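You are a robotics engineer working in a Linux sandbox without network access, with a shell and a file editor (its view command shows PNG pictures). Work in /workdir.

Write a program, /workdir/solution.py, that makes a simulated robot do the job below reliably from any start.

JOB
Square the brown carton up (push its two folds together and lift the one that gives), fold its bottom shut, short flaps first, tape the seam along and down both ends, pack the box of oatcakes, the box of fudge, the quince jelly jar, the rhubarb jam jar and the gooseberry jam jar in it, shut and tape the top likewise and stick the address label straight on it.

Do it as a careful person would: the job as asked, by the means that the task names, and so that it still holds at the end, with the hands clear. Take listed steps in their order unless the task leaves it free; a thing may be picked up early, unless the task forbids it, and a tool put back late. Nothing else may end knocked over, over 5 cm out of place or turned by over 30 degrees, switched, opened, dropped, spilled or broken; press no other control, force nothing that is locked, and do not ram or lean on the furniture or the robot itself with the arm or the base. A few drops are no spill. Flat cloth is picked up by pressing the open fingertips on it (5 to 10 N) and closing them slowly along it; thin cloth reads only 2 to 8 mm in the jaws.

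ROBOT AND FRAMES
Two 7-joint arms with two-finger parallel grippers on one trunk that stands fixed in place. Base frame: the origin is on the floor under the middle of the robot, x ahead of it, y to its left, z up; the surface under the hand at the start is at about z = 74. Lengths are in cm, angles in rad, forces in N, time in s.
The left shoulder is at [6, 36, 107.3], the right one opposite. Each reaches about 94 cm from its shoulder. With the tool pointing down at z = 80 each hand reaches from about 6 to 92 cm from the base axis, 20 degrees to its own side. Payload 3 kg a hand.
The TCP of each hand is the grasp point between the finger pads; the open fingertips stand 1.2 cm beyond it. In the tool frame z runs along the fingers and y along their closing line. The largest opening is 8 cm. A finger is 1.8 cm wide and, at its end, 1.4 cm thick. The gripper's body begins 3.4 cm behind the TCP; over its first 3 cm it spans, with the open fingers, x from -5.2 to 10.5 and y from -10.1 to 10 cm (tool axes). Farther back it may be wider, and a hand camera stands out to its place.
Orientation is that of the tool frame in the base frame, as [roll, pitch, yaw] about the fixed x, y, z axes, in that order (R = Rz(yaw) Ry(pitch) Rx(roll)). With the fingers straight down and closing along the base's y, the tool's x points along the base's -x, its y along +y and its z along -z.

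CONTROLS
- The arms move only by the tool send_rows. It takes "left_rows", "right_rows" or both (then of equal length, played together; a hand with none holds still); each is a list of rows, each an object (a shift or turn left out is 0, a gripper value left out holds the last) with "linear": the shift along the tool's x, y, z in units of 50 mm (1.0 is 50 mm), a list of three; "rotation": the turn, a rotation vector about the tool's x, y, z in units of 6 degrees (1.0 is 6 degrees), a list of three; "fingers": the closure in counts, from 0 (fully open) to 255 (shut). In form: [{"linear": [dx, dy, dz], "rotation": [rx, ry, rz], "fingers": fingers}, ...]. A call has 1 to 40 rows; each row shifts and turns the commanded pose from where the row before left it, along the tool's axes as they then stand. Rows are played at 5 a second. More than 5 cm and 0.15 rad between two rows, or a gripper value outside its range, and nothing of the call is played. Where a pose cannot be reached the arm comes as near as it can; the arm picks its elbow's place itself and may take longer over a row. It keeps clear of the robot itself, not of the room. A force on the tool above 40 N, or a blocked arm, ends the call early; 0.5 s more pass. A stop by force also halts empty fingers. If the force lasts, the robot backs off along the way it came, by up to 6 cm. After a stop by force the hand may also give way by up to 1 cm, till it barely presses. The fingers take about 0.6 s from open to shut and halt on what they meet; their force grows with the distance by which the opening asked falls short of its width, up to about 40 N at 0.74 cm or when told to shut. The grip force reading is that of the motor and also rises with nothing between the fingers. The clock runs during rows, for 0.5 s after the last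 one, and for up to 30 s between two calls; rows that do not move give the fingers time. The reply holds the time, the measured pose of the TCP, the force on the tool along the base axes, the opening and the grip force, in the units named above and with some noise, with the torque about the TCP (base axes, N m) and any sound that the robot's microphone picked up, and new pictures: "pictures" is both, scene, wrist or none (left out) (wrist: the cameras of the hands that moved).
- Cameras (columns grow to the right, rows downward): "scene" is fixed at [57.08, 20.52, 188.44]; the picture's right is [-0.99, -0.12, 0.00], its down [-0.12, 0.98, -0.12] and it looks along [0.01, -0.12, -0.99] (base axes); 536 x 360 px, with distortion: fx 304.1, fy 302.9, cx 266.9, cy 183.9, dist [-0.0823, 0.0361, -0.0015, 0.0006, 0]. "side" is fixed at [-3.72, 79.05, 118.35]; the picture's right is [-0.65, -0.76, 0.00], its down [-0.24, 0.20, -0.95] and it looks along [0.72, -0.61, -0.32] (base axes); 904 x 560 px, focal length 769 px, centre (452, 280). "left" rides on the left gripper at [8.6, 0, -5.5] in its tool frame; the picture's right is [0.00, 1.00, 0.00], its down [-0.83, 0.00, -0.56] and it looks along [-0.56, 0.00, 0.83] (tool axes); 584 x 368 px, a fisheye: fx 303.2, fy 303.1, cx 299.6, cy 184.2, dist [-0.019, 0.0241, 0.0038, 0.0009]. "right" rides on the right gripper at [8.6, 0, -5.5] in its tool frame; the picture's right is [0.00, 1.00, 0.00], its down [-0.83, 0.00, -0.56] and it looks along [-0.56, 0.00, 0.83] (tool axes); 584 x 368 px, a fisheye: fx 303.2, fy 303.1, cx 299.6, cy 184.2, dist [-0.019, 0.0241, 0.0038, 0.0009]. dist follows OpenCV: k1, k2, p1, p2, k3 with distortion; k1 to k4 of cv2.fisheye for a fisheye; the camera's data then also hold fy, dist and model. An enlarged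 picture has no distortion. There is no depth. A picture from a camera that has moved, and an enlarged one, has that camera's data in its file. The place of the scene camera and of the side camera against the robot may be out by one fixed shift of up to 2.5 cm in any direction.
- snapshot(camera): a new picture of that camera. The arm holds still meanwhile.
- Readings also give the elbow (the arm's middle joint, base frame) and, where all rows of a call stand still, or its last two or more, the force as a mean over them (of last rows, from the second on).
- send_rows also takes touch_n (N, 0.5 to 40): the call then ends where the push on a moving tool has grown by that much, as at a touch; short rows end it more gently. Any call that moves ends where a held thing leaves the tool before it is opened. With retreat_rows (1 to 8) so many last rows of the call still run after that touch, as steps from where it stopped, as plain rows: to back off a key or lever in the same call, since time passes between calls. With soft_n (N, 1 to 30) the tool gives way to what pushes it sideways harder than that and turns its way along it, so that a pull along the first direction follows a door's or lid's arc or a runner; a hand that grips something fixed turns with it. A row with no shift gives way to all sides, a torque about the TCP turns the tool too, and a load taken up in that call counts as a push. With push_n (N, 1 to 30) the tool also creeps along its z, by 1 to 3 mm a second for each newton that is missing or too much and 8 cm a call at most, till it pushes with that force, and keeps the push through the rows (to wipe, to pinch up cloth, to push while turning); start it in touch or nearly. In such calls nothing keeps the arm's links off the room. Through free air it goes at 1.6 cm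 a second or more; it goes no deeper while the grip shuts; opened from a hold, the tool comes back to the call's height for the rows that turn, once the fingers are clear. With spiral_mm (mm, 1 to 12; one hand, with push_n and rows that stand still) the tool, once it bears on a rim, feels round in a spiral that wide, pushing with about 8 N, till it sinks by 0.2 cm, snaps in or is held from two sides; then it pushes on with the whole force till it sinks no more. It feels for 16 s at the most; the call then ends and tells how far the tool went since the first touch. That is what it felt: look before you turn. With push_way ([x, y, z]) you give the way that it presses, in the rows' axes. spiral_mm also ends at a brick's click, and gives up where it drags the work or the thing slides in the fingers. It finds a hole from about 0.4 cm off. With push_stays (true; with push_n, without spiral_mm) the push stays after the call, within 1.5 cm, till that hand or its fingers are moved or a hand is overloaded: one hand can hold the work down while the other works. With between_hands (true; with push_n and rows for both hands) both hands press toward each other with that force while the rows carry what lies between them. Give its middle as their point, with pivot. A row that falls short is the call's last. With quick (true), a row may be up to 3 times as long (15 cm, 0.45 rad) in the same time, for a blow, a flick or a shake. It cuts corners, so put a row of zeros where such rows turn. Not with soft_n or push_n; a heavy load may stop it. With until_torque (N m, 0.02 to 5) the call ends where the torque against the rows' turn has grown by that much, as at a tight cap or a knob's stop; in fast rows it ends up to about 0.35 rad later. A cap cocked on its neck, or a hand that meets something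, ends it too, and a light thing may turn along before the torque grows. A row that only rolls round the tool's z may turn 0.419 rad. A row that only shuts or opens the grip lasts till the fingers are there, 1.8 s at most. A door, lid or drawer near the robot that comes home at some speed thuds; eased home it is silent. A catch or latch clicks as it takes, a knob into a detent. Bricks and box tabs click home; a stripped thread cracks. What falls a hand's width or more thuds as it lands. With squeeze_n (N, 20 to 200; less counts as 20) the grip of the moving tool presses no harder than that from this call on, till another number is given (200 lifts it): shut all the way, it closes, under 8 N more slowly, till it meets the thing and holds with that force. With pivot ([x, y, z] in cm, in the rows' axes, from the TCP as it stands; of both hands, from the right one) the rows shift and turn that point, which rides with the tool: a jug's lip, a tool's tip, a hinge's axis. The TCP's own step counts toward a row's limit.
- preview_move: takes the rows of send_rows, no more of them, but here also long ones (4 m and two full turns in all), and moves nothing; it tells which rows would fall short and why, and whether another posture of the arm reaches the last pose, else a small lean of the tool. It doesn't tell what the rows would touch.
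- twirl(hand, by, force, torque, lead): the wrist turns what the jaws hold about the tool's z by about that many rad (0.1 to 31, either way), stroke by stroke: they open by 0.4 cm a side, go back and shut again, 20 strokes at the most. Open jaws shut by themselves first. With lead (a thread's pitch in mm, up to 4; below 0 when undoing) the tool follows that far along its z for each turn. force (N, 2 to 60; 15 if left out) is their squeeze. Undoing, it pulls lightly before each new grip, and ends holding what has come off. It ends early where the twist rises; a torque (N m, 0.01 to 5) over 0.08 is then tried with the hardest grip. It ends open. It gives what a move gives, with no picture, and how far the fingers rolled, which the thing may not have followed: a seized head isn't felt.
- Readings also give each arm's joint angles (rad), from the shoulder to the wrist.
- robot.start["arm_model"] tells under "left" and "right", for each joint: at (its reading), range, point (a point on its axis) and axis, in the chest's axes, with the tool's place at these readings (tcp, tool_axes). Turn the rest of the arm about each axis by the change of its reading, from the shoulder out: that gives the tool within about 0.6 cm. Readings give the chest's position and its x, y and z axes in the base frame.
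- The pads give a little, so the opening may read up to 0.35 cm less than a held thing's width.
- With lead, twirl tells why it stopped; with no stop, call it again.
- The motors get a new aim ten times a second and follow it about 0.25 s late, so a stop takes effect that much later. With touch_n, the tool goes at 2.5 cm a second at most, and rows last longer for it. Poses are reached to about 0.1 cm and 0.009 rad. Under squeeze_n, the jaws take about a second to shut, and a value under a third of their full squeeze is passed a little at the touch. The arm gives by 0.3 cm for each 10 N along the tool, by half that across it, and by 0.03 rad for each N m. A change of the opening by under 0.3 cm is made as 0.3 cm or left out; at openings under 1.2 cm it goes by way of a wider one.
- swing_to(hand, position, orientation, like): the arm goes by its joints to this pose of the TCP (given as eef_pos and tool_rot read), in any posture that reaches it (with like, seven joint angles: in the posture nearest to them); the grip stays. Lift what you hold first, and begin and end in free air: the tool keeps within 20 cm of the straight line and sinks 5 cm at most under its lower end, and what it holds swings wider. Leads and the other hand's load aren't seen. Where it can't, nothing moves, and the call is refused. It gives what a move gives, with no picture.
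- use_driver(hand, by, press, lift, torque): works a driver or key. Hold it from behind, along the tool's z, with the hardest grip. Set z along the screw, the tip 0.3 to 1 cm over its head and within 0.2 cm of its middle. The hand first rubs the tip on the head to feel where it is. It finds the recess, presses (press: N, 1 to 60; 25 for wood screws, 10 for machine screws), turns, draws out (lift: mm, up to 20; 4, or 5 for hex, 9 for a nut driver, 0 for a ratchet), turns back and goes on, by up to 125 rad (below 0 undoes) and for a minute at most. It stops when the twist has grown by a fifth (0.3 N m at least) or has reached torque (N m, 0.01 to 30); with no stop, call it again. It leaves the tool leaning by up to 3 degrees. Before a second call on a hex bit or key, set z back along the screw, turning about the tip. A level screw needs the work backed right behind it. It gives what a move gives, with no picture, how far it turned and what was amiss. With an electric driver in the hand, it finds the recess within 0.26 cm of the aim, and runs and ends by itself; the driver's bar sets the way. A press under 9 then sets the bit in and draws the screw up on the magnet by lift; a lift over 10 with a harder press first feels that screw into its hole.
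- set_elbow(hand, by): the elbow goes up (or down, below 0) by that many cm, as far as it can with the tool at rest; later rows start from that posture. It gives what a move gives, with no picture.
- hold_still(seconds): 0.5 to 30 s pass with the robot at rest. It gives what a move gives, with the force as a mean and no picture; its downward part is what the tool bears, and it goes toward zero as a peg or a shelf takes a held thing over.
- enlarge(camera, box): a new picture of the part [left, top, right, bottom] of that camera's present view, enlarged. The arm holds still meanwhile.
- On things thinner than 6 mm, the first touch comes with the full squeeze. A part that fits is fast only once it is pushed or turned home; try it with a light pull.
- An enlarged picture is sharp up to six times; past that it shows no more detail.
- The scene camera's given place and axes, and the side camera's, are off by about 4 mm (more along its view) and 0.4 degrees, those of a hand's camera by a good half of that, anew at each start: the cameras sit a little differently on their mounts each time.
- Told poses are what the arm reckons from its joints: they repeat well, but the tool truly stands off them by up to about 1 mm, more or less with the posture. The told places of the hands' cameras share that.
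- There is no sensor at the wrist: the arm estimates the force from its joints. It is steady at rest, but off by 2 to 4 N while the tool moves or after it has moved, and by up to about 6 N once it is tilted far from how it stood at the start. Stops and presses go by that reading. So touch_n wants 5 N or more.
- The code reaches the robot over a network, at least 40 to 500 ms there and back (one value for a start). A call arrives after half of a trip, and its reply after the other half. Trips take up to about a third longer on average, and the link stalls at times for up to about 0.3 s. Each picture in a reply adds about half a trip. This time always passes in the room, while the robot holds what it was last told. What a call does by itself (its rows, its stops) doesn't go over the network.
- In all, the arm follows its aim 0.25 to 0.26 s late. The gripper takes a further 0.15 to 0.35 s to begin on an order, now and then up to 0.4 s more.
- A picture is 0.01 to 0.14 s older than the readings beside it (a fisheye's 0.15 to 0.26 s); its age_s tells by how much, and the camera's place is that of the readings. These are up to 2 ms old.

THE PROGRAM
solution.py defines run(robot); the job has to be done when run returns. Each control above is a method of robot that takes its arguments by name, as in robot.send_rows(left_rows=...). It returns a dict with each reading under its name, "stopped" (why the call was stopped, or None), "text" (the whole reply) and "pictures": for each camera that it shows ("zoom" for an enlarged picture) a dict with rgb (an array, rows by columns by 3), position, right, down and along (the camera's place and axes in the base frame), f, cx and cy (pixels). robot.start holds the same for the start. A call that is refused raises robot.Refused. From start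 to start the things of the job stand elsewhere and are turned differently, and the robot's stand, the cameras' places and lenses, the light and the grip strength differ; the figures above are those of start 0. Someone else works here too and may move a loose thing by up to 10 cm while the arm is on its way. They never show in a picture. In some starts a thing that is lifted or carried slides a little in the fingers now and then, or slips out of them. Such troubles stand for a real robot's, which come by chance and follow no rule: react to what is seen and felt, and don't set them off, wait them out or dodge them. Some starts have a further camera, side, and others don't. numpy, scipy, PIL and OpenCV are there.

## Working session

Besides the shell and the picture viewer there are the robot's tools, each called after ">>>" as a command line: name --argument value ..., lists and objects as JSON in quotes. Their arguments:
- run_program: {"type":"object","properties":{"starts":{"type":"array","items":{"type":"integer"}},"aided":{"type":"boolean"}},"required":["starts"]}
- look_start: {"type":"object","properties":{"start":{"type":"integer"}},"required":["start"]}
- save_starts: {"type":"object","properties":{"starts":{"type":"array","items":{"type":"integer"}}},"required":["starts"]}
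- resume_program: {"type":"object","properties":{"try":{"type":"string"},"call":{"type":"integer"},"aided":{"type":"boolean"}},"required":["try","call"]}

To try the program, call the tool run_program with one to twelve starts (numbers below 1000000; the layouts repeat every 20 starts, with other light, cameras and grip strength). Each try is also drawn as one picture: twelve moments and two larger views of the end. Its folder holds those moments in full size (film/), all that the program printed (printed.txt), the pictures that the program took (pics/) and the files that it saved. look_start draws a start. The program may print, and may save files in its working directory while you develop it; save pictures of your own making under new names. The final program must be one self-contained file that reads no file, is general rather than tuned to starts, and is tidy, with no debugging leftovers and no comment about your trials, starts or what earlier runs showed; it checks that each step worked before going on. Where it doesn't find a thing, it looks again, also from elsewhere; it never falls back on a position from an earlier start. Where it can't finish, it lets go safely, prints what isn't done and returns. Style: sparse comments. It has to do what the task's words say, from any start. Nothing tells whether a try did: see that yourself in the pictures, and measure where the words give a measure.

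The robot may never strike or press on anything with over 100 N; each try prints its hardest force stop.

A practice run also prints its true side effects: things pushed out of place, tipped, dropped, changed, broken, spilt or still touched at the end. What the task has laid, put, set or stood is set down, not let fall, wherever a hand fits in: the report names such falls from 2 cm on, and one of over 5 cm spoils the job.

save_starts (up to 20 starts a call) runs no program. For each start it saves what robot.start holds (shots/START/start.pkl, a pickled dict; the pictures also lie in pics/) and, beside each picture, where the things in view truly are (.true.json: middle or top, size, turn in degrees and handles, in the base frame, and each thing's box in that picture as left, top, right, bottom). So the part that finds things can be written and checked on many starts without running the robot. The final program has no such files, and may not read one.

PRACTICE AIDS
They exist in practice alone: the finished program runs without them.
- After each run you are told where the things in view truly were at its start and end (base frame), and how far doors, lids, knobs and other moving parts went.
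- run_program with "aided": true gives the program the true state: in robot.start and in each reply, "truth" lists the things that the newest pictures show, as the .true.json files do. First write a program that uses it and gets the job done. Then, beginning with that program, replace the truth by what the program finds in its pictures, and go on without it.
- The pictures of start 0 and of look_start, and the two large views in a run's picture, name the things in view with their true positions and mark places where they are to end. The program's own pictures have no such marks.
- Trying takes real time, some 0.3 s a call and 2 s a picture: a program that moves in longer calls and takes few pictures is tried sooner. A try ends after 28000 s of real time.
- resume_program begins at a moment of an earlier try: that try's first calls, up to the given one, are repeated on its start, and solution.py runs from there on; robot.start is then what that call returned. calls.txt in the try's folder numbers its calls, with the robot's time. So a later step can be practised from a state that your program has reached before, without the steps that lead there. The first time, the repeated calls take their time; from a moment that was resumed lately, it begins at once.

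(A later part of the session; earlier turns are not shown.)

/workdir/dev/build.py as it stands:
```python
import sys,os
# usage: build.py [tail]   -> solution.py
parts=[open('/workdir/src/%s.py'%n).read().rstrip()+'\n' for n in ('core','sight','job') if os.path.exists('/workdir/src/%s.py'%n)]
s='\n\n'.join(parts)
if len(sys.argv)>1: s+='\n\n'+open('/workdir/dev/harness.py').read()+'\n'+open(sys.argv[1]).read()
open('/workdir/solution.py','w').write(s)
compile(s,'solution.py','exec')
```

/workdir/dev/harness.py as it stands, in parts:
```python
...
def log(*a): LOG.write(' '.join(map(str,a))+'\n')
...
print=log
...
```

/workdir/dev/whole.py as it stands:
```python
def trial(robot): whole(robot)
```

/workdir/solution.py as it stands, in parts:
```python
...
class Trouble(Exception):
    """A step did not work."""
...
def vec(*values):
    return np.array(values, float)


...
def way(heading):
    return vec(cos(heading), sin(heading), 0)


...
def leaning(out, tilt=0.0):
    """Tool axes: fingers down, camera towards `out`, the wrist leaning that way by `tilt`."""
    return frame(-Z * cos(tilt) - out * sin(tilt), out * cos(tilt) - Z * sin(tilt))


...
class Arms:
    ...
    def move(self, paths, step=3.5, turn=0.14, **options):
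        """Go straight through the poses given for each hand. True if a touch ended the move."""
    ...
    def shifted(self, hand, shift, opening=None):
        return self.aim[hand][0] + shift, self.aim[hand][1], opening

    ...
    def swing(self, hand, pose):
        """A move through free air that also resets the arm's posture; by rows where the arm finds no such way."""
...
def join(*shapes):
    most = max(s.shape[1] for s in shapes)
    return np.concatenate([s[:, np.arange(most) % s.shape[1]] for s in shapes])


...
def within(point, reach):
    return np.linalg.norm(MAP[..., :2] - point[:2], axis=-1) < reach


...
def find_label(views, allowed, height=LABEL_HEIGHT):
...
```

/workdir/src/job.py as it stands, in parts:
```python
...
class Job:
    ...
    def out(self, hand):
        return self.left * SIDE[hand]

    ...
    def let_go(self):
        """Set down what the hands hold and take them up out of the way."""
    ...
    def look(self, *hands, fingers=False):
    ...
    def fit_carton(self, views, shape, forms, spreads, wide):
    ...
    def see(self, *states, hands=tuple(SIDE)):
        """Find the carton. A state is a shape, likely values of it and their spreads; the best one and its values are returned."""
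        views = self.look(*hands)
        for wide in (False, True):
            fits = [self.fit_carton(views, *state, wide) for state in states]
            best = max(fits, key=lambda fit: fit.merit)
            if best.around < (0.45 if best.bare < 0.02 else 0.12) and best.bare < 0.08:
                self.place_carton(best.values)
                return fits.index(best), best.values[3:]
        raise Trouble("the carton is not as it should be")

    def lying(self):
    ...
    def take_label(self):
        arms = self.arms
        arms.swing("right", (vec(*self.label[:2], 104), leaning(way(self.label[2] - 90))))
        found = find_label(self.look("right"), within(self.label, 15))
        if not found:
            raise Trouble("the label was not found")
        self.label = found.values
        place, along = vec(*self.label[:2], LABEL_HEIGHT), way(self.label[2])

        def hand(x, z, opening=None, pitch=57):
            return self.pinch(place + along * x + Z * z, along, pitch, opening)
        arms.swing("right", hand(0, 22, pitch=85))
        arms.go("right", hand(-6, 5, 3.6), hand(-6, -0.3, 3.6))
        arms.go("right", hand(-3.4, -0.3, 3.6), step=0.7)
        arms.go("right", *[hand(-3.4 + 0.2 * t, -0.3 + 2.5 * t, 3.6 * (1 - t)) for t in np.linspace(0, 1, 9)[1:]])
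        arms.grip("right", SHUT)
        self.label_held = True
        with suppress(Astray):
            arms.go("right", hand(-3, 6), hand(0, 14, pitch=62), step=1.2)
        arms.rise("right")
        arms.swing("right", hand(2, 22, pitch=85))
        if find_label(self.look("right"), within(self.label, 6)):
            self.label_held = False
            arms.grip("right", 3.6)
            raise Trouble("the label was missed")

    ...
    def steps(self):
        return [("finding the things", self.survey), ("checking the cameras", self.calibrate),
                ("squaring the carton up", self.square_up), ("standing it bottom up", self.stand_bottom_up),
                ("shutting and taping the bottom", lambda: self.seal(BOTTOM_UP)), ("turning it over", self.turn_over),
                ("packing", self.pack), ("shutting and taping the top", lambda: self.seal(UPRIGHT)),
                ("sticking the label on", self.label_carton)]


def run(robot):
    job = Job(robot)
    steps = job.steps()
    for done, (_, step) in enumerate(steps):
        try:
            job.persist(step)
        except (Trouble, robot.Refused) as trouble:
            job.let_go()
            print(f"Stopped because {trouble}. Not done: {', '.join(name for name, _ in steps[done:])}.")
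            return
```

```bash
cd /workdir && sed -n 210,497p src/job.py
```

```text
    def room_to_square(self):
        """The nearest pose of the flat carton that leaves room for both hands beside its folds."""
        carton = rectangle(-11.8, 11.8, -17, 17)
        parts = [(self.to_any, np.r_[carton, rectangle(-4, 4, -19.5, 19.5)]),
                 (self.to_tall, np.r_[rectangle(-12, 12, 17, 25), rectangle(-2.5, 2.5, 17, 32)]),
                 (self.to_roll, np.r_[rectangle(-10.4, 10.4, -22, -17), rectangle(-2.5, 2.5, -30, -17)])]
        shifts = np.array([(x, y, 0) for x in range(-20, 9) for y in range(-15, 16)], float)
        spots = self.centre + shifts
        plans = []
        for heading in [*range(-30, 6, 5), min(max(self.heading, -30), 5)]:
            turn = heading - self.heading
            room = [lookup(layer, spots[:, None] + posed(points, 0, 0, heading)).min(1) for layer, points in parts]
            room += [lookup(self.to_any, self.centre + shifts[:, None] * t + posed(carton, 0, 0, self.heading + turn * t)).min(1) + 1.5
                     for t in (0.3, 0.65)]
            room.append(spots[:, 0] + posed(rectangle(-4.8, 4.8, -3, 17), 0, 0, heading)[:, 0].min() - self.edge - 1)
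            # The right wrist has to stay away from both shoulders.
            room.append(np.linalg.norm(spots - way(heading + 90) * 21.5 - (6, -36, 0), axis=1) - 26)
            room.append(np.linalg.norm(spots + rot(Z, heading) @ (-35.8, 4.7, 0) - (6, 36, 0), axis=1) - 21)
            reach = np.maximum(np.abs(spots[:, 0] - 7 * sin(heading) - 50) - 12, 0)
            merit = np.minimum(np.min(room, 0), 2.4) - 0.2 * reach - 0.02 * np.linalg.norm(shifts, axis=1) - 0.01 * abs(heading + 5)
            plans.append((merit.max(), *spots[merit.argmax(), :2], heading))
        return vec(*max(plans)[1:])

    def slide_flat(self, target):
        start = vec(*self.centre[:2], self.heading)

        def press(hand, share, height):
            pose = start + (target - start) * share
            out = way(pose[2] + 90 * SIDE[hand])
            return placed(vec(*pose[:2], TABLE + 1.1 - 0.13 * SIDE[hand] + height) + out * 7, leaning(out), TIP, OPEN)
        self.both(press, [(0, 12), (0, 1)])
        self.both(press, [(0, -0.25)], step=0.5)
        self.both(press, [(t, -0.25) for t in np.linspace(0, 1, 7)], step=0.8, turn=0.05)
        self.both(press, [(1, 1), (1, 12)])
        self.place_carton(target)

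    def push_folds(self):
        """The left fold is held while the right one is pushed towards it and lifted, and then bent over to stay."""
        arms = self.arms
        base = self.centre + self.left * 7 * cos(self.corner)

        def finger(hand, y, z, tilt):
            return placed(base + self.left * y + Z * (TABLE + z), leaning(self.out(hand), tilt), TIP - X * FINGER, 4.9)

        def push(hand, angle, clear=0, rise=0):
            if hand == "left":
                return finger(hand, 10 + clear - np.interp(angle, [8, 30, 70], [0.7, 0.5, 0.2]),
                              np.interp(angle, [15, 60], [0.3, 0.9]) + rise, np.interp(angle, [15, 60], [7, 28]))
            radius = 14 - np.interp(angle, [8, 30, 71, 85, 90, 120], [0.7, 0.5, 0.5, 0.9, 0.8, 0.1])
            return finger(hand, -10 - radius * cos(angle) - clear, np.interp(angle, [90, 120], [0.38, 0.58]) + radius * sin(angle) + rise, 7)
        start = max(self.corner, 2)
        self.both(push, [(start, -3, 13), (start, 2, 4), (start, 2, 1.5)])
        self.both(push, [(start, 2, 0), (start, 0, 0)], step=0.4)
        self.both(push, np.linspace(start, 85, 13)[1:], step=0.6)
        arms.go("left", push("left", 85, 1.2, 0.2), finger("left", 12, 12, 25), finger("left", 25, 22, 15), step=2)
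        arms.go("right", *[push("right", a) for a in (94, 102, 110, 120, 130, 135)], step=0.7)
        arms.go("right", *[push("right", a, 0, 0.2) for a in (125, 110, 100)], push("right", 100, 0, 8), step=1.0)
        self.corner = 83
        self.centre = base - self.left * 7 * cos(self.corner)

    def square_up(self):
        for _ in range(6):
            flat = self.corner < 20
            self.ready(*SIDE, **(dict(side=11, height=108, tilt=-5) if flat else {}))
            self.corner, = self.see((lying_shape, [[self.corner], [2], [45], [83]], [4]))[1]
            if self.corner > 72:
                return
            target = self.room_to_square()
            if self.corner < 12 and np.abs((target - (*self.centre[:2], self.heading)) * (1, 1, 0.3)).max() > 1.2:
                self.slide_flat(target)
            else:
                self.push_folds()
        raise Trouble("the carton does not open")

    def work_spot(self):
        spots = np.array([(x, y, 0) for x in np.arange(self.edge + 11.5, self.edge + 25, 0.5) for y in range(-10, 20)])
        parts = [(self.to_any, rectangle(-11, 15, -9, 9)), (self.to_roll, rectangle(-10, 9, -18.5, 18.5))]
        room = [lookup(layer, spots[:, None] + points).min(1) for layer, points in parts]
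        # Within the left arm's reach, and not too near for the right arm to tape the near end.
        x, y, _ = spots.T
        room += [81 - np.hypot(x + 4, y - 34), np.hypot(x - 33.3, y + 14) - 23.5, x - 44]
        return spots[np.argmax(-np.exp(-np.array(room) / 1.5).sum(0) - 0.002 * np.abs(x - 55))]

    def pinch_flap(self):
        if not 0.15 < self.arms.grip("right", SHUT) < 0.6:
            self.arms.grip("right", 4.2)
            raise Trouble("the flap was missed")
        self.put_back["right"] = lambda: self.lower_and_release("right")

    def tip_up(self):
        """Lift the lying carton by a bottom flap and stand it on its top flaps."""
        arms = self.arms
        grip = vec(-9.3, -7 * cos(self.corner), 7 * sin(self.corner) + 0.17)

        def hold(middle, heading, pitch, back=0, opening=None):
            turn = rot(Z, heading) @ rot(Y, pitch)
            return middle + turn @ (grip - X * back), turn @ frame(X, -Y), opening
        middle, heading, spot = self.at(0, 0, TABLE + 0.35 + 7 * sin(self.corner)), self.heading, self.spot
        self.aside("left", 30)
        arms.swing("right", hold(middle + Z * 18, heading, 35, 5))
        arms.go("right", hold(middle + Z * 8, heading, 0, 5.5, 4.2), hold(middle, heading, 0, 5.5, 4.2))
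        arms.go("right", hold(middle, heading, 0, 0, 4.2), step=1.5)
        self.pinch_flap()
        high = middle + Z * 8
        arms.go("right", hold(high, heading, 0), step=2)
        arms.go("right", *[hold(high + (spot + Z * 89.5 - high) * t, heading, 90 * t) for t in np.linspace(0, 1, 13)[1:]],
                *[hold(spot + Z * 89.5, h, 90) for h in np.linspace(heading, -90, 9)[1:]], hold(spot + Z * 87, -90, 90), step=2)
        arms.go("right", hold(spot + Z * 85.85, -90, 90), step=0.5)
        self.release("right", 4.2)
        arms.go("right", arms.shifted("right", Z * 8))
        self.centre, self.heading = spot, 0.0

    def carry_to_spot(self, level):
        """Move the standing carton by its right long flap. True if that was needed."""
        arms = self.arms
        if np.linalg.norm(self.centre - self.spot) < 2.5 and abs(self.heading) < 7:
            return False
        grip = vec(-7 * cos(self.corner), -7 * sin(self.corner) - 0.17, level + 4.8)

        def hold(share, height, opening=None):
            heading = self.heading * (1 - share)
            middle = self.centre + (self.spot - self.centre) * share
            return middle + rot(Z, heading) @ grip + Z * height, leaning(-way(heading)), opening
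        self.aside("left", 30)
        arms.swing("right", hold(0, 14))
        arms.go("right", hold(0, 5, 4.2))
        arms.go("right", hold(0, 0, 4.2), step=1.5)
        self.pinch_flap()
        arms.go("right", *[hold(share, 2) for share in np.linspace(0, 1, 9)], step=1.5)
        arms.go("right", hold(1, 0), step=0.5)
        self.release("right", 4.2)
        arms.go("right", hold(1, 8))
        self.centre, self.heading = self.spot, 0.0
        return True

    def in_place(self, slack):
        return np.linalg.norm(self.centre - self.spot) < 3.5 * slack and abs(self.heading - 1.5) < 7.5 * slack

    def realign(self, level):
        """Slide the carton back to its spot between the hands' bodies."""
        def squeeze(hand, share, gap, height=0):
            out = way(self.heading * (1 - share) + 90 * SIDE[hand])
            middle = self.centre + (self.spot - self.centre) * share + Z * (max(level - 4.5, 82.6) + height)
            return placed(middle + out * (7.35 + gap), leaning(out, 12), BLOCK, SHUT)
        self.ready(*SIDE)
        self.both(squeeze, [(0, 3, 22), (0, 1.5, 0)])
        self.both(squeeze, [(0, -0.6)], step=0.5)
        self.both(squeeze, [(share, -0.6) for share in np.linspace(0, 1, 9)], step=1.0, turn=0.06)
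        self.both(squeeze, [(1, 1.5), (1, 3, 22)], step=2)
        self.centre, self.heading = self.spot, 0.0

    def stand_bottom_up(self):
        self.spot = self.work_spot()
        for _ in range(4):
            self.ready(*SIDE)
            stands, (self.corner, *_) = self.see(self.lying(), self.standing(BOTTOM_UP, (0, 0)))
            if not stands:
                self.tip_up()
            elif not self.carry_to_spot(BOTTOM_UP):
                return
        raise Trouble("the carton does not stay on end")

    # Flaps. An angle is 0 when the flap stands in line with its wall and 90 when it is shut.

    @staticmethod
    def flap_axes(out, angle):
        """Directions from the hinge to the free edge, and out of the flap's outer face."""
        return Z * cos(angle) - out * sin(angle), out * cos(angle) + Z * sin(angle)

    def edge_press(self, hinge, out, angle, tilt, depth, axes=None, opening=4.2):
        """The rubber ends of the fingers bear on the free edge, which keeps the light carton from sliding."""
        up, face = self.flap_axes(out, angle)
        axes = leaning(out, tilt) if axes is None else axes
        half = FINGER if opening else 1.4
        lateral = out * cos(tilt) - Z * sin(tilt)
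        if angle + tilt <= 90:
            return placed(hinge + up * (7 - depth) + face * 0.35 - lateral * 0.17, axes, TIP, opening)
        return placed(hinge + up * (7.17 - depth - half) + face * 0.35 - lateral * half, axes, TIP, opening)

    def face_push(self, hinge, out, angle, tilt):
        up, face = self.flap_axes(out, angle)
        return placed(hinge + up * 5.6 + face * (0.35 + FINGER * abs(cos(angle + tilt))), leaning(out, tilt), TIP, 4.2)

    def crease_short_flap(self, level, end, start):
        """Bend it well past shut, so that it springs back only halfway."""
        arms = self.arms
        axes = leaning(self.left)

        def press(angle, depth):
            return self.edge_press(self.at(10 * end, 2, level - 0.35), self.along * end, angle, 0, depth, axes, SHUT)
        angles = [start] + [a for a in (4, 8, 14, 20, 28, 36, 45, 55, 65, 78, 90, 98, 106) if a > start]
        arms.go("left", press(start, -4), press(start, -1))
        arms.go("left", *[press(a, np.interp(a, [20, 60], [0.35, 0.1])) for a in angles], step=0.6)
        arms.go("left", *[press(a, 0) for a in (95, 80, 65, 50, 35)], (self.at(5 * end, 2, level + 12), axes, None), step=1.5)
        self.creased.add((level, end))

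    def fold_long_flaps(self, level, start):
        """The left hand keeps the short flaps down until the right flap lies on them; the right hand keeps that one down."""
        arms = self.arms
        axes = leaning(self.left)

        def fold(hand, angles):
            hinge, out = self.at(-0.5 - 4.5 * SIDE[hand], 7 * SIDE[hand], level), self.out(hand)
            if abs(start[hand]) > 20:
                return [self.face_push(hinge, out, a, np.interp(a, [-60, 20], [35, 45])) for a in angles]
            return [self.edge_press(hinge, out, a, np.interp(a, [0, 37], [23, 45]), 0.45) for a in angles]

        def begin(hand, last):
            out = self.out(hand)
            if abs(start[hand]) > 20:
                first = fold(hand, [min(max(start[hand] - 15, -85), last)])[0]
                arms.go(hand, (first[0] + out * 4 + Z * 10, *first[1:]), (first[0] + out * 3.5, *first[1:]))
                arms.go(hand, *fold(hand, np.linspace(min(max(start[hand] - 15, -85), last), last, 14)), step=1.0)
            else:
                angles = np.linspace(start[hand] * (abs(start[hand]) > 7), last, 9)
                first = fold(hand, angles)[0]
                arms.go(hand, (first[0] + Z * 5, *first[1:]), (first[0] + Z * 1.4, *first[1:]))
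                arms.go(hand, *fold(hand, angles), step=0.6)

        def pin(x, y, height, heading, tilt=45, roll=0):
            return self.pin(self.at(x, y, level + 0.35 + height), heading, tilt, 4.2, roll)

        if max(start.values()) < 25:
            arms.go("left", (self.at(0, 3.7, level + 12), axes, OPEN), (self.at(0, 3.7, level + 7), axes, OPEN))
            arms.go("left", (self.at(0, 3.7, level + 1.1), axes, OPEN), step=1.5)
            begin("right", 41)
            arms.go("left", (self.at(0, 3.9, level + 5), axes, OPEN), (self.at(0, 4.2, level + 9.5), axes, OPEN),
                    (self.at(0, 10, level + 13), axes, 4.2), step=2)
        else:
            begin("right", 41)
        arms.go("right", *fold("right", [48, 55, 65, 75, 85]), pin(4, -1.3, -0.1, -90), step=0.8)
        begin("left", 52)
        arms.go("right", pin(4, -1.4, 0.3, -90), pin(4, -2.9, 0.2, -90), pin(4, -2.9, -0.4, -90), step=0.5)
        # The near finger crosses the seam in the air.
        arms.go("left", *fold("left", [65, 75, 82]), pin(-5, 1.7, 0.5, 90), pin(-5, 1.9, 0.8, 90, 20, 10), pin(-4.8, 0.5, 0.8, 130, 15, 10), step=0.8)
        self.hold_seam(level)
        arms.go("right", pin(4, -4, 2, -90), pin(4, -12, 12, -90), step=2)

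    def hold_seam(self, level):
        """The left hand on the seam's near end, one finger on each long flap."""
        def pin(height):
            return self.pin(self.at(-4.8, 0.5, level + 0.35 + height), 130, 15, 4.2)
        self.arms.go("left", pin(0.3), pin(-0.3), step=0.4, turn=0.09)
        self.arms.go("left", pin(-0.7), step=0.2)

    def pin(self, point, heading, tilt, opening, roll=0):
        """The lower edges of the slanted fingertips at `point`."""
        return placed(point, leaning(way(self.heading + heading), tilt) @ rot(X, roll), TIP + X * FINGER, opening)

    def shut(self, level):
        """Ends with the left hand holding the flaps down."""
        open_ = -72 if level == UPRIGHT else 0
        forms = [(0, open_), (55, open_), (55, open_, 55, 45), (55, 45), (90, 90)]
        moves = 0
        for _ in range(8):
            self.ready(*SIDE)
            far, left, near, right = self.see_flaps(level, *forms)
            if moves < 2 and not self.in_place(1):
                moves += 1
                if min(left, right) > 25:
                    self.realign(level)
                    continue
                if level == BOTTOM_UP and abs(right) < 12 and self.carry_to_spot(level):
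                    continue
            self.aside("right")
            upright = [(end, angle) for end, angle in ((-1, near), (1, far)) if angle < 20 or (level, end) not in self.creased]
            if max(left, right) > 25 or not upright:
                break
            # Creasing may turn the empty carton, so it is looked at again before the second flap.
            for end, angle in upright[:1 if level == BOTTOM_UP else 2]:
                self.crease_short_flap(level, end, angle * (angle < -8))
        else:
            raise Trouble("the short flaps do not stay bent")
        if min(left, right) > 72:
            self.arms.go("left", *[self.pin(self.at(-4.8, 0.5, level + z), 130, 15, 4.2) for z in (12, 2)])
            self.hold_seam(level)
        else:
            self.fold_long_flaps(level, {"left": left, "right": right})
        self.check_shut(level)

    def check_shut(self, level):
        self.ready("right", side=20, height=110)
        self.see_flaps(level, (90, 90), hands=["right"])
        if not self.in_place(1.6):
            raise Trouble("the carton has slid away")

    # Tape.
```

```bash
cd /workdir && grep -h "SEE\|STEP\|RETRY\|slide_flat.*w\|push_folds" runs/083_start88/log.txt | sed -n 1,75p | grep -v "slide_flat:9[34][0-7]" | awk '/SEE|STEP|RETRY/ {print substr($0,1,170); next} {n++; if (n%4==3) print substr($0,1,150)}' | head -40; sed -n 691,842p src/job.py
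```

```text
=== STEP 0 finding the things call 0 t=0
=== STEP 1 checking the cameras call 8 t=8
=== STEP 2 squaring the carton up call 16 t=26
SEE [ 59.56  -8.39 -19.67] -> [ 59.67  -8.35 -19.39] 0 [3.] [649 0.000 0.06] cpu 0.3 | true [61.8, -1.6, 74.2] -110.0/0 bb=0 bt=0 Bw=178 ft=0 lb=0 lt=0 lw=2 rb=-0
SEE [ 56.67 -13.35 -15.  ] -> [ 56.93 -13.25 -14.96] 0 [2.] [624 0.000 0.09] cpu 0.3 | true [58.5, -6.4, 74.2] -105.0/0 bb=0 bt=0 Bw=178 ft=0 lb=0 lt=0 lw=2 rb=-0
SEE [ 56.93 -13.25 -20.  ] -> [ 57.04 -13.3  -19.15] 0 [3.] [633 0.000 0.08] cpu 0.3 | true [59.1, -6.6, 74.2] -109.0/0 bb=0 bt=0 Bw=178 ft=0 lb=0 lt=0 lw=2 rb=-0
#51 push_folds:957 t=88 L[63.1  3.8 75.6] F[ 0  0 -3] w4.90 R[ 55.4 -18.1  88.5] F[-3 -1 -2] w4.90 | [58.8, -7.5, 74.2] -109.0/0 Bw=178 lw=2
SEE [ 59.06  -7.5  -19.15] -> [ 56.66 -14.39 -18.96] 0 [4.] [473 0.000 0.07] cpu 0.3 | true [58.8, -7.5, 74.2] -109.0/0 bb=0 bt=0 Bw=178 ft=0 lb=0 lt=0 lw=2 rb=-0
#60 push_folds:955 t=110 L[62.8  3.8 76.9] F[-1  0  1] w4.90 R[ 50.5 -32.6  77.8] F[-2  1 -1] w4.90
#64 push_folds:959 t=129 R[58.6 -8.8 85.5] F[-3  1 -2] w4.90
SEE [ 58.65  -8.59 -18.96] -> [ 56.36 -15.37 -19.2 ] 0 [4.] [459 0.000 0.08] cpu 0.3 | true [58.5, -8.5, 74.2] -109.0/0 bb=0 bt=0 Bw=178 ft=0 lb=0 lt=0 lw=2 rb=-0
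SEE [ 56.36 -15.37 -15.  ] -> [ 56.41 -15.33 -16.29] 0 [3.] [623 0.000 0.09] cpu 0.3 | true [58.2, -8.5, 74.2] -106.0/0 bb=0 bt=0 Bw=178 fb=0 lb=0 lt=0 lw=2 rb=-0
#91 push_folds:957 t=173 L[61.6  2.1 75.5] F[-1  0 -1] w4.90 R[ 55.  -20.3  88.5] F[-2  1 -2] w4.90 | [58.0, -9.3, 74.2] -106.0/0 Bw=178 lw=2
RETRY Trouble('the carton does not open') [('square_up', 976)] [623 0.000 0.09]
SEE [ 58.13  -9.44 -16.29] -> [ 56.15 -16.33 -16.48] 0 [2.] [474 0.000 0.09] cpu 0.3 | true [58.0, -9.3, 74.2] -106.0/0 bb=0 bt=0 Bw=178 ft=0 lb=0 lt=0 lw=2 rb=-0
SEE [ 57.15 -14.33 -16.48] -> [ 57.17 -14.41 -16.14] 0 [2.] [635 0.000 0.09] cpu 0.3 | true [58.9, -7.5, 74.2] -106.0/0 bb=0 bt=0 Bw=178 ft=0 lb=0 lt=0 lw=2 rb=-0
#121 push_folds:955 t=221 L[62.6  4.2 76.8] F[1 0 0] w4.90 R[ 51.8 -33.1  77.5] F[-1  0 -3] w4.90
#125 push_folds:959 t=240 R[58.9 -8.9 85.6] F[-2  1  3] w4.90 | [58.7, -7.8, 74.2] -106.0/0 Bw=45 lw=135
SEE [ 58.88  -8.51 -16.14] -> [ 58.39  -9.59 -15.92] 0 [78.] [606 0.000 0.13] cpu 0.3 | true [58.6, -7.9, 74.2] -106.0/0 bb=0 bt=0 Bw=103 lt=0 lw=77 rb=-0 rt=-0 rw=77
=== STEP 3 standing it bottom up call 131 t=250
SEE [ 58.39  -9.59 -15.92] -> [ 58.39  -9.54 -15.99] 0 [78.] [586 0.000 0.13] [139 0.084 0.40] cpu 0.8 | true [58.6, -7.9, 74.2] -106.0/0 bb=0 bt=0 Bw=103 lb=0 lt=0 lw=77
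SEE [60. -4.  0.] -> [60.3  -4.23 -0.26] 1 [76.  1. -3. -1.  3.] [98 0.130 0.45] [612 0.000 0.14] cpu 0.8 | true [61.8, 3.0, 85.9] 180.0/90 bb=0 Bw=104 fb=0 ft=0 lb=0 lw=
=== STEP 4 shutting and taping the bottom call 150 t=286
SEE [60.3  -4.23 -0.26] -> [60.28 -4.28 -0.47] 0 [76.  1. -3. -1.  3.] [615 0.000 0.14] cpu 0.6 | true [61.8, 3.0, 85.9] 180.0/90 bb=0 Bw=104 fb=0 ft=0 lb=0 lw=76 rb=-0 r
SEE [60.28 -4.28 -0.47] -> [60.68 -4.24 -3.71] 0 [86. 40. -3. 51.  1.] [488 0.000 0.24] cpu 0.5 | true [61.4, 3.2, 85.9] 176.0/90 bb=-2 bt=0 Bw=94 fb=0 ft=2 lb=0 lw=86 rb
SEE [60.68 -4.24 -3.71] -> [60.54 -4.43 -4.31] 0 [87. 56. -3. 61.  1.] [561 0.000 0.11] cpu 0.5 | true [61.4, 2.8, 85.9] 176.0/90 bb=-2 bt=1 Bw=94 fb=-1 ft=0 lb=52 lw=86 
SEE [60.54 -4.43 -4.31] -> [60.29 -4.4  -4.44] 0 [89. 92. 92. 91. 90.] [201 0.000 0.10] cpu 0.3 | true [61.0, 2.6, 85.9] 175.0/90 bb=90 bt=3 Bw=92 fb=90 lb=90 lw=88 rb=90
SEE [60.29 -4.4  -4.44] -> [60.15 -4.47 -4.2 ] 0 [89. 94. 92. 91. 91.] [380 0.000 0.14] cpu 0.5 | true [60.8, 2.8, 85.9] 176.0/90 bb=90 Bw=92 fb=90 ft=2 lb=90 lw=88 rb=90
=== STEP 5 turning it over call 251 t=472
SEE [60.15 -4.47 -4.2 ] -> [60.11 -4.47 -4.33] 1 [89. 89. 91. 92. 91.] [163 0.035 0.45] [384 0.000 0.13] cpu 0.7 | true [60.8, 2.8, 85.9] 176.0/90 bb=90 Bw=92 fb=90 ft=2 
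SEE [60.11 -4.47 -4.33] -> [60.09 -4.56 -4.2 ] 0 [] [388 0.003 0.18] [183 0.070 0.30] cpu 0.7 | true [60.8, 2.8, 84.4] -95.0/92 bb=90 bt=0 Bw=92 fb=90 ft=1 rb=90 rt=-0 rw
SEE [60.  -4.  -4.2] -> [60.01 -4.28 -3.86] 1 [92.  0. -3.  1.  2.] [181 0.034 0.45] [487 0.000 0.13] cpu 0.7 | true [60.1, 3.1, 79.0] -4.0/90 bb=90 bt=0 Bw=92 ft=1 lt=0 
=== STEP 6 packing call 281 t=531
SEE [60.01 -4.28 -3.86] -> [60.   -4.3  -4.29] 0 [92.  0. -2.  0.  2.] [487 0.000 0.13] cpu 0.6 | true [60.1, 3.1, 79.0] -4.0/90 bt=0 Bw=92 fb=90 ft=1 lt=0 lw=88 rt=-0 rw
SEE [60.   -4.3  -4.29] -> [59.73 -4.65 -4.2 ] 0 [ 92.  -0. -71.   1. -69.] [569 0.000 0.17] cpu 0.6 | true [59.9, 2.8, 79.0] -4.0/90 bt=-70 Bw=92 fb=90 ft=-69 lt=0 lw=88
SEE [59.73 -4.65 -4.2 ] -> [59.89 -4.44 -4.61] 0 [ 92.   1. -66.  -0. -70.] [237 0.000 0.17] cpu 0.4 | true [59.9, 2.8, 79.0] -4.0/90 bt=-70 fb=90 ft=-69 lt=0 lw=88 rt=-0
SEE [59.89 -4.44 -4.61] -> [59.84 -4.75 -4.21] 0 [ 92.   1. -67.  -0. -70.] [232 0.001 0.18] cpu 0.4 | true [59.9, 2.5, 79.0] -4.0/90 bt=-70 Bw=92 fb=90 ft=-69 lt=0 rt=-0
SEE [59.84 -4.75 -4.21] -> [59.68 -5.18 -5.6 ] 0 [ 92.   1. -66.   1. -69.] [234 0.001 0.18] cpu 0.4 | true [59.9, 2.1, 79.0] -5.0/90 bt=-70 fb=90 ft=-69 lt=0 rt=-0 rw=88
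SEE [59.68 -5.18 -5.6 ] -> [59.66 -5.17 -5.48] 0 [ 92.   1. -66.   0. -69.] [226 0.002 0.20] cpu 0.4 | true [59.9, 2.1, 79.0] -5.0/90 bt=-70 Bw=92 ft=-69 lt=0 rt=-0 rw=88
SEE [59.66 -5.17 -5.48] -> [59.75 -5.17 -5.69] 0 [ 92.   1. -57.  -0. -69.] [213 0.002 0.21] cpu 0.4 | true [59.9, 2.1, 79.0] -5.0/90 bt=-70 fb=90 ft=-69 lt=0 lw=88 rt=-0

    def tape(self, level):
        """Up the far end, along the seam and down the near end, where the blade cuts."""
        arms = self.arms
        gripped = arms.width("right")

        def gun(x, z, lean, y=0):
            return self.holding(self.at(x, y, level + 0.35 + z), self.gun_axes(lean))

        def near_end(z, give):
            # Pressing here prises the fingers apart, which lowers the roller.
            return gun(give - 11.5, z + 8.5 * max(arms.width("right") - gripped, 0), 72)

        def steady(height):
            return self.pin(self.at(5.5, 0.5, level + 0.35 + height), 90, 10, OPEN)

        def press(pose, give, most):
            """The tape rips off the roll where the roller presses enough; until it does, press further."""
            heard, first = arms.heard["rip"], give
            while give <= most:
                arms.go("right", pose(give), step=0.6)
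                if arms.heard["rip"] > heard:
                    return give + 0.15 * (give > first)
                give += 0.25
            return max(first, most - 0.5)

        def withdraw():
            roller = arms.aim["right"][0] + arms.aim["right"][1] @ self.hold[1].T @ (GUN_ROLLER - self.hold[0])
            x = (roller - self.centre) @ self.along
            for shift in (self.along * 1.5 * np.sign(x) * (abs(x) > 10), Z * (level + 4 - roller[2])):
                with suppress(Trouble):
                    arms.go("right", arms.shifted("right", shift), step=2)
            with suppress(Astray):
                arms.go("right", gun(max(x, -4), 4, 20, -8), gun(max(x, 3), 4, 10, -15))
            self.put_back["right"] = self.return_gun
            if abs(arms.state["right_joint angles"][2]) > 0.9:
                arms.swing("right", gun(4, 10, 10, -20))
            arms.go("right", gun(2, 4, 10, -17), gun(2, TABLE + 5.5 - level, 10, -17))
            self.return_gun()

        arms.go("right", gun(10, 3, 10, -16))
        arms.swing("right", gun(11, 3, 10, -12))
        if not self.see_hold():
            raise Trouble("the tape gun slid in the fingers")
        self.put_back["right"], self.taping = withdraw, level
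        arms.go("right", gun(12.8, 3, 10, -2), gun(12.8, 1, 10), gun(12.8, -4.4, 10))
        wall = 11.4 - press(lambda give: gun(11.5 - give, -4.4, 10), -0.6, 2.2)
        arms.go("right", gun(wall - 0.2, -1, 10), gun(wall - 0.2, 0, 10), gun(wall - 0.4, 0.7, 10), step=0.5)
        depth = 0
        for x, lean in ((7.2, 10), (4.9, 10), (2.6, 10), (0.3, 12), (-2, 15), (-4.3, 20), (-6.6, 27), (-9.2, 35)):
            depth = press(lambda give: gun(x, 0.8 - give - 0.006 * (lean - 10), lean), depth, 0.5)
            if x == 2.6:
                arms.go("left", arms.shifted("left", Z * 4), self.pin(self.at(-5, 12, level + 8), 90, 15, OPEN),
                        self.pin(self.at(0, 20, level + 10), 90, 45, OPEN))
        arms.go("right", gun(-10.5, 0.6 - depth, 45), gun(-12.4, 0.6, 58), gun(-12.6, -1.1, 72), step=0.7)
        arms.go("left", steady(7), steady(1))
        arms.go("left", steady(-0.7), step=0.4)
        depth = press(lambda give: near_end(-1.1, give), -0.25, 1.3)
        arms.go("right", near_end(-2.7, depth + 0.05), step=0.6)
        depth = press(lambda give: near_end(-4.2, give), depth + 0.1, depth + 0.7)
        cuts = arms.heard["snap"]
        for lean in (56, 46, 41, 36, 32, 28):
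            arms.go("right", gun(depth - 11.5 + 0.02 * (56 - lean), -4.2, lean), step=0.6)
            if arms.heard["snap"] > cuts:
                break
        arms.go("right", gun(-13.5, -4.2, lean), step=2)
        arms.go("left", steady(5), (steady(14)[0] + self.left * 22, *steady(0)[1:]))
        arms.go("right", gun(-13.5, 4, 30), step=2)
        withdraw()

    def taped(self, level):
        """Whether the flaps are down and tape shows all along the seam and down both ends."""
        self.ready(*SIDE)
        if min(self.see_flaps(level, (90, 90), (55, 45))[1::2]) < 68:
            return False

        def past_end(hand, height):
            x, y, heading, tilt = (-13, 3, 160, 10) if hand == "left" else (9, -3, -20, 0)
            return self.at(x, y, level + height), leaning(way(self.heading + heading), tilt), OPEN
        views = self.look(*SIDE)
        self.both(past_end, [16, 6])
        left, right = self.look(*SIDE, fingers=True)
        self.both(past_end, [18])
        spots = [([left], -10.35, z) for z in (-1.3, -2.8, -4.2)] + [([right], 10.35, z) for z in (-1.3, -2.8, -4.2)]
        spots += [(views + [left, right], x, 0) for x in np.linspace(-9.1, 9.1, 12)]
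        return min(max(view.stripe(self.at(x, 0, level + 0.35 + z), self.left) for view in among) for among, x, z in spots) > 0.04

    def seal(self, level):
        if self.gun_away:
            self.fetch_gun(level)
        if not (self.taping == level and self.taped(level)):
            self.shut(level)
            self.take_gun()
            self.tape(level)
            if not self.taped(level):
                raise Trouble("the tape does not cover the seam and both ends")
        if not self.in_place(1.6):
            self.realign(level)

    # Turning over.

    def lay_down(self):
        """Squeeze the carton between the hands' bodies and turn its opening towards the robot."""
        def squeeze(hand, pitch, gap, height):
            point = self.at(0, 0, height) + rot(self.left, pitch + 45) @ (Z * 1.5 - self.along * 3)
            axes = rot(self.left, pitch) @ leaning(self.out(hand), 25)
            return placed(point + self.out(hand) * (7.35 + gap), axes, BLOCK, SHUT)
        self.both(squeeze, [(-20, 5, 104), (-45, 3, 96), (-45, 2, 85.9)])
        self.both(squeeze, [(-45, -0.9, 85.9)], step=0.5)
        self.both(squeeze, [(-45, -0.9, 91.5)], step=1.5)
        self.both(squeeze, [(p, -0.9, 91.5) for p in np.linspace(-45, 45, 13)[1:]])
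        self.both(squeeze, [(45, -0.9, 85.5)], step=1.5)
        self.both(squeeze, [(45, -0.9, 84.25), (45, 0.5, 84.25)], step=0.5)
        self.both(squeeze, [(45, 3, 84.25), (45, 4, 96), (10, 6, 108)])

    def stand_upright(self):
        arms, centre = self.arms, self.spot

        def hold(middle, pitch, back=0, opening=None):
            turn = rot(self.left, pitch)
            return middle + turn @ (-self.along * (10.2 + back) - self.left * 7.17), turn @ frame(self.along, Z), opening
        middle = self.at(0, 0, 84.35)
        self.aside("left", 30)
        arms.swing("right", hold(middle + Z * 20, 20, 5))
        arms.go("right", hold(middle + Z * 10, 0, 5, 4.2), hold(middle, 0, 5, 4.2))
        arms.go("right", hold(middle, 0, 0, 4.2), step=1.5)
        self.pinch_flap()
        arms.go("right", hold(middle + Z * 5, 0), step=1.5)
        arms.go("right", *[hold(middle + Z * 5, p) for p in np.linspace(0, 90, 13)[1:]], hold(centre + Z * 81, 90), step=2)
        arms.go("right", hold(centre + Z * 78.9, 90), step=0.5)
        self.release("right", 4.2)
        arms.go("right", arms.shifted("right", Z * 8))
        self.centre, self.corner = centre, 180 - self.corner

    def turn_over(self):
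        on_end = lambda: carton_shape(90, CLOSED, STRAIGHT) @ rot(Y, 90).T + Z * 84.35, [[]], []
        for _ in range(5):
            self.ready(*SIDE)
            # Bottom up and upright it has the same outline; which of the two it is follows from what was done.
            stands, values = self.see(on_end, self.standing(UPRIGHT, (0, 0)) if self.laid else self.standing(BOTTOM_UP, (90, 90)))
            if not stands:
                self.laid = True
                self.stand_upright()
            elif not self.laid:
                self.lay_down()
            else:
                self.corner = values[0]
                if not self.carry_to_spot(UPRIGHT):
                    return
        raise Trouble("the carton does not stay upright")

    # Packing.
```

```bash
cd /workdir && python3 - <<'E'
import glob,re
from collections import Counter
c=Counter()
for f in sorted(glob.glob('runs/0[78]*/log.txt')):
    L=open(f).read().split('=== STEP 3')[0].split('\n'); last=None; pushed=False
    for l in L:
        if 'push_folds' in l: pushed=True
        m=re.match(r'SEE .*-> \[.*?\] 0 \[ *(-?\d+)\.\]',l)
        if m:
            if pushed and last is not None: c[(last,int(m[1])>60)]+=1
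            last=int(m[1]); pushed=False
print(sorted(c.items()))
E
grep "push_folds" runs/083_start88/log.txt | sed -n 1,6p | cut -c1-170;  grep "push_folds" runs/083_start88/log.txt | tail -7 | cut -c1-170
```

```text
[((-1, True), 2), ((0, True), 3), ((1, True), 10), ((2, False), 1), ((2, True), 19), ((3, False), 3), ((3, True), 4), ((4, False), 3)]
#49 push_folds:955 t=77 L[63.4  4.9 76.9] F[-1  0  0] w4.90 R[ 50.7 -31.5  77.6] F[-2  0 -1] w4.90
#50 push_folds:956 t=80 L[63.1  3.7 75.4] F[ 4 14  1] w4.90 R[ 51.1 -30.2  76. ] F[ -6 -14  -1] w4.90 | [59.1, -6.5, 74.2] -109.0/0 Bw=178 lw=2
#51 push_folds:957 t=88 L[63.1  3.8 75.6] F[ 0  0 -3] w4.90 R[ 55.4 -18.1  88.5] F[-3 -1 -2] w4.90 | [58.8, -7.5, 74.2] -109.0/0 Bw=178 lw=2
#52 push_folds:958 t=92 L[67.8 18.  97. ] F[ 0  1 -1] w4.90
#53 push_folds:959 t=96 R[58.9 -7.7 85.5] F[-3  0 -3] w4.90
#54 push_folds:960 t=100 R[ 56.4 -14.9  96.8] F[-1  1 -2] w4.90
#94 push_folds:960 t=186 R[ 56.  -17.   96.9] F[-1  1 -1] w4.90
#121 push_folds:955 t=221 L[62.6  4.2 76.8] F[1 0 0] w4.90 R[ 51.8 -33.1  77.5] F[-1  0 -3] w4.90
#122 push_folds:956 t=224 L[62.4  2.8 75.4] F[ 4 11 -1] w4.90 R[ 52.3 -31.7  75.9] F[ -6 -12  -1] w4.90 | [58.9, -7.6, 74.2] -106.0/0 Bw=178 lw=2
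#123 push_folds:957 t=232 L[62.6  3.6 75.6] F[ 4 14 -3] w4.90 R[ 55.9 -19.8  89.3] F[-8 -8 17] w4.87 | [58.9, -7.5, 74.6] -106.0/2 Bw=94 lw=86
#124 push_folds:958 t=236 L[66.4 17.5 97. ] F[ 0  0 -1] w4.90 q3=1.0 R[ 56.  -19.5  89.4] F[-3 -1 15] w4.90 | [58.9, -7.4, 74.2] -106.0/0 Bw=96 lw=84
#125 push_folds:959 t=240 R[58.9 -8.9 85.6] F[-2  1  3] w4.90 | [58.7, -7.8, 74.2] -106.0/0 Bw=45 lw=135
#126 push_folds:960 t=244 R[ 56.7 -16.2  96.7] F[-1  1 -2] w4.90 | [58.6, -7.9, 74.2] -106.0/0 Bw=103 lw=77
```

```bash
cd /workdir && python3 - <<'E'
p='src/job.py'; s=open(p).read()
def rep(a,b):
    global s
    assert s.count(a)==1,(s.count(a),a); s=s.replace(a,b)
rep("start = max(self.corner, 2)","start = self.corner if self.corner > 12 else 1")
rep('''        views = self.look(*hands)
        for wide in (False, True):
            fits = [self.fit_carton(views, *state, wide) for state in states]
''','''        views = self.look(*hands)
        for wide, again in ((False, False), (True, False), (True, True)):
            if again:
                back = {h: [self.arms.shifted(h, 0)] for h in hands}
                self.arms.move({h: [self.arms.shifted(h, Z * 8 + self.out(h) * 6)] for h in hands})
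                views = self.look(*hands)
                self.arms.move(back)
            fits = [self.fit_carton(views, *state, wide) for state in states]
''')
rep('''        arms.swing("right", (vec(*self.label[:2], 104), leaning(way(self.label[2] - 90))))
        found = find_label(self.look("right"), within(self.label, 15))
        if not found:
            raise Trouble("the label was not found")
''','''        for dx, dy, height in ((0, 0, 104), (-5, 4, 114), (5, -4, 114)):
            arms.swing("right", (vec(self.label[0] + dx, self.label[1] + dy, height), leaning(way(self.label[2] - 90))))
            found = find_label(self.look("right"), within(self.label, 15))
            if found:
                break
        else:
            raise Trouble("the label was not found")
''')
rep('''        except (Trouble, robot.Refused) as trouble:
            job.let_go()
            print(f"Stopped because {trouble}. Not done: {', '.join(name for name, _ in steps[done:])}.")''','''        except Exception as trouble:
            job.let_go()
            print(f"Stopped: {trouble}. Not done: {', '.join(name for name, _ in steps[done:])}.")''')
open(p,'w').write(s)
E
python3 dev/build.py dev/whole.py; python3 dev/smoke.py 3 2>/dev/null | tail -2; python3 dev/build.py; python3 -m pyflakes solution.py 2>&1 | head; awk 'length>150' solution.py | wc -l; grep -n "#" solution.py | cut -c1-150
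```

```text
=== STEP 8 sticking the label on call 347 t=692
=== END call 386 t=772
python3.13: No module named pyflakes
1
15:WRIST, REACH = 21.0, 78.8  # from the wrist to the TCP, and at most to the shoulder
16:DESCENT = 2.2  # per row at most, which keeps an unforeseen contact mild
262:# The table as a map with cells of half a centimetre.
326:    # How much each pixel looks like a material, from 0 to 1.
392:# Shapes are arrays of convex solids, each given by its corners.
527:# The tape gun about the middle of its roll: the red parts, and handle, roll, loose tape and steel plate.
694:# Points of the hand, in the tool frame.
704:# Height of the long flaps' hinges when the carton stands bottom up, and upright.
707:# The tape gun's grip and roller, about the middle of its roll on the table.
739:    # The carton's frame: x along the seam away from the robot, y to the left, z as in the base.
806:    # Looking.
907:    # Squaring up.
924:            # The right wrist has to stay away from both shoulders.
987:        # Within the left arm's reach, and not too near for the right arm to tape the near end.
1071:    # Flaps. An angle is 0 when the flap stands in line with its wall and 90 when it is shut.
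1142:        # The near finger crosses the seam in the air.
1177:            # Creasing may turn the empty carton, so it is looked at again before the second flap.
1195:    # Tape.
1399:            # Pressing here prises the fingers apart, which lowers the roller.
1488:    # Turning over.
1527:            # Bottom up and upright it has the same outline; which of the two it is follows from what was done.
1540:    # Packing.
1588:            # Glare may hide an end of a box, so it is seen from the side first.
1699:    # The label. It bends at two lines, a third of its length apart.
```

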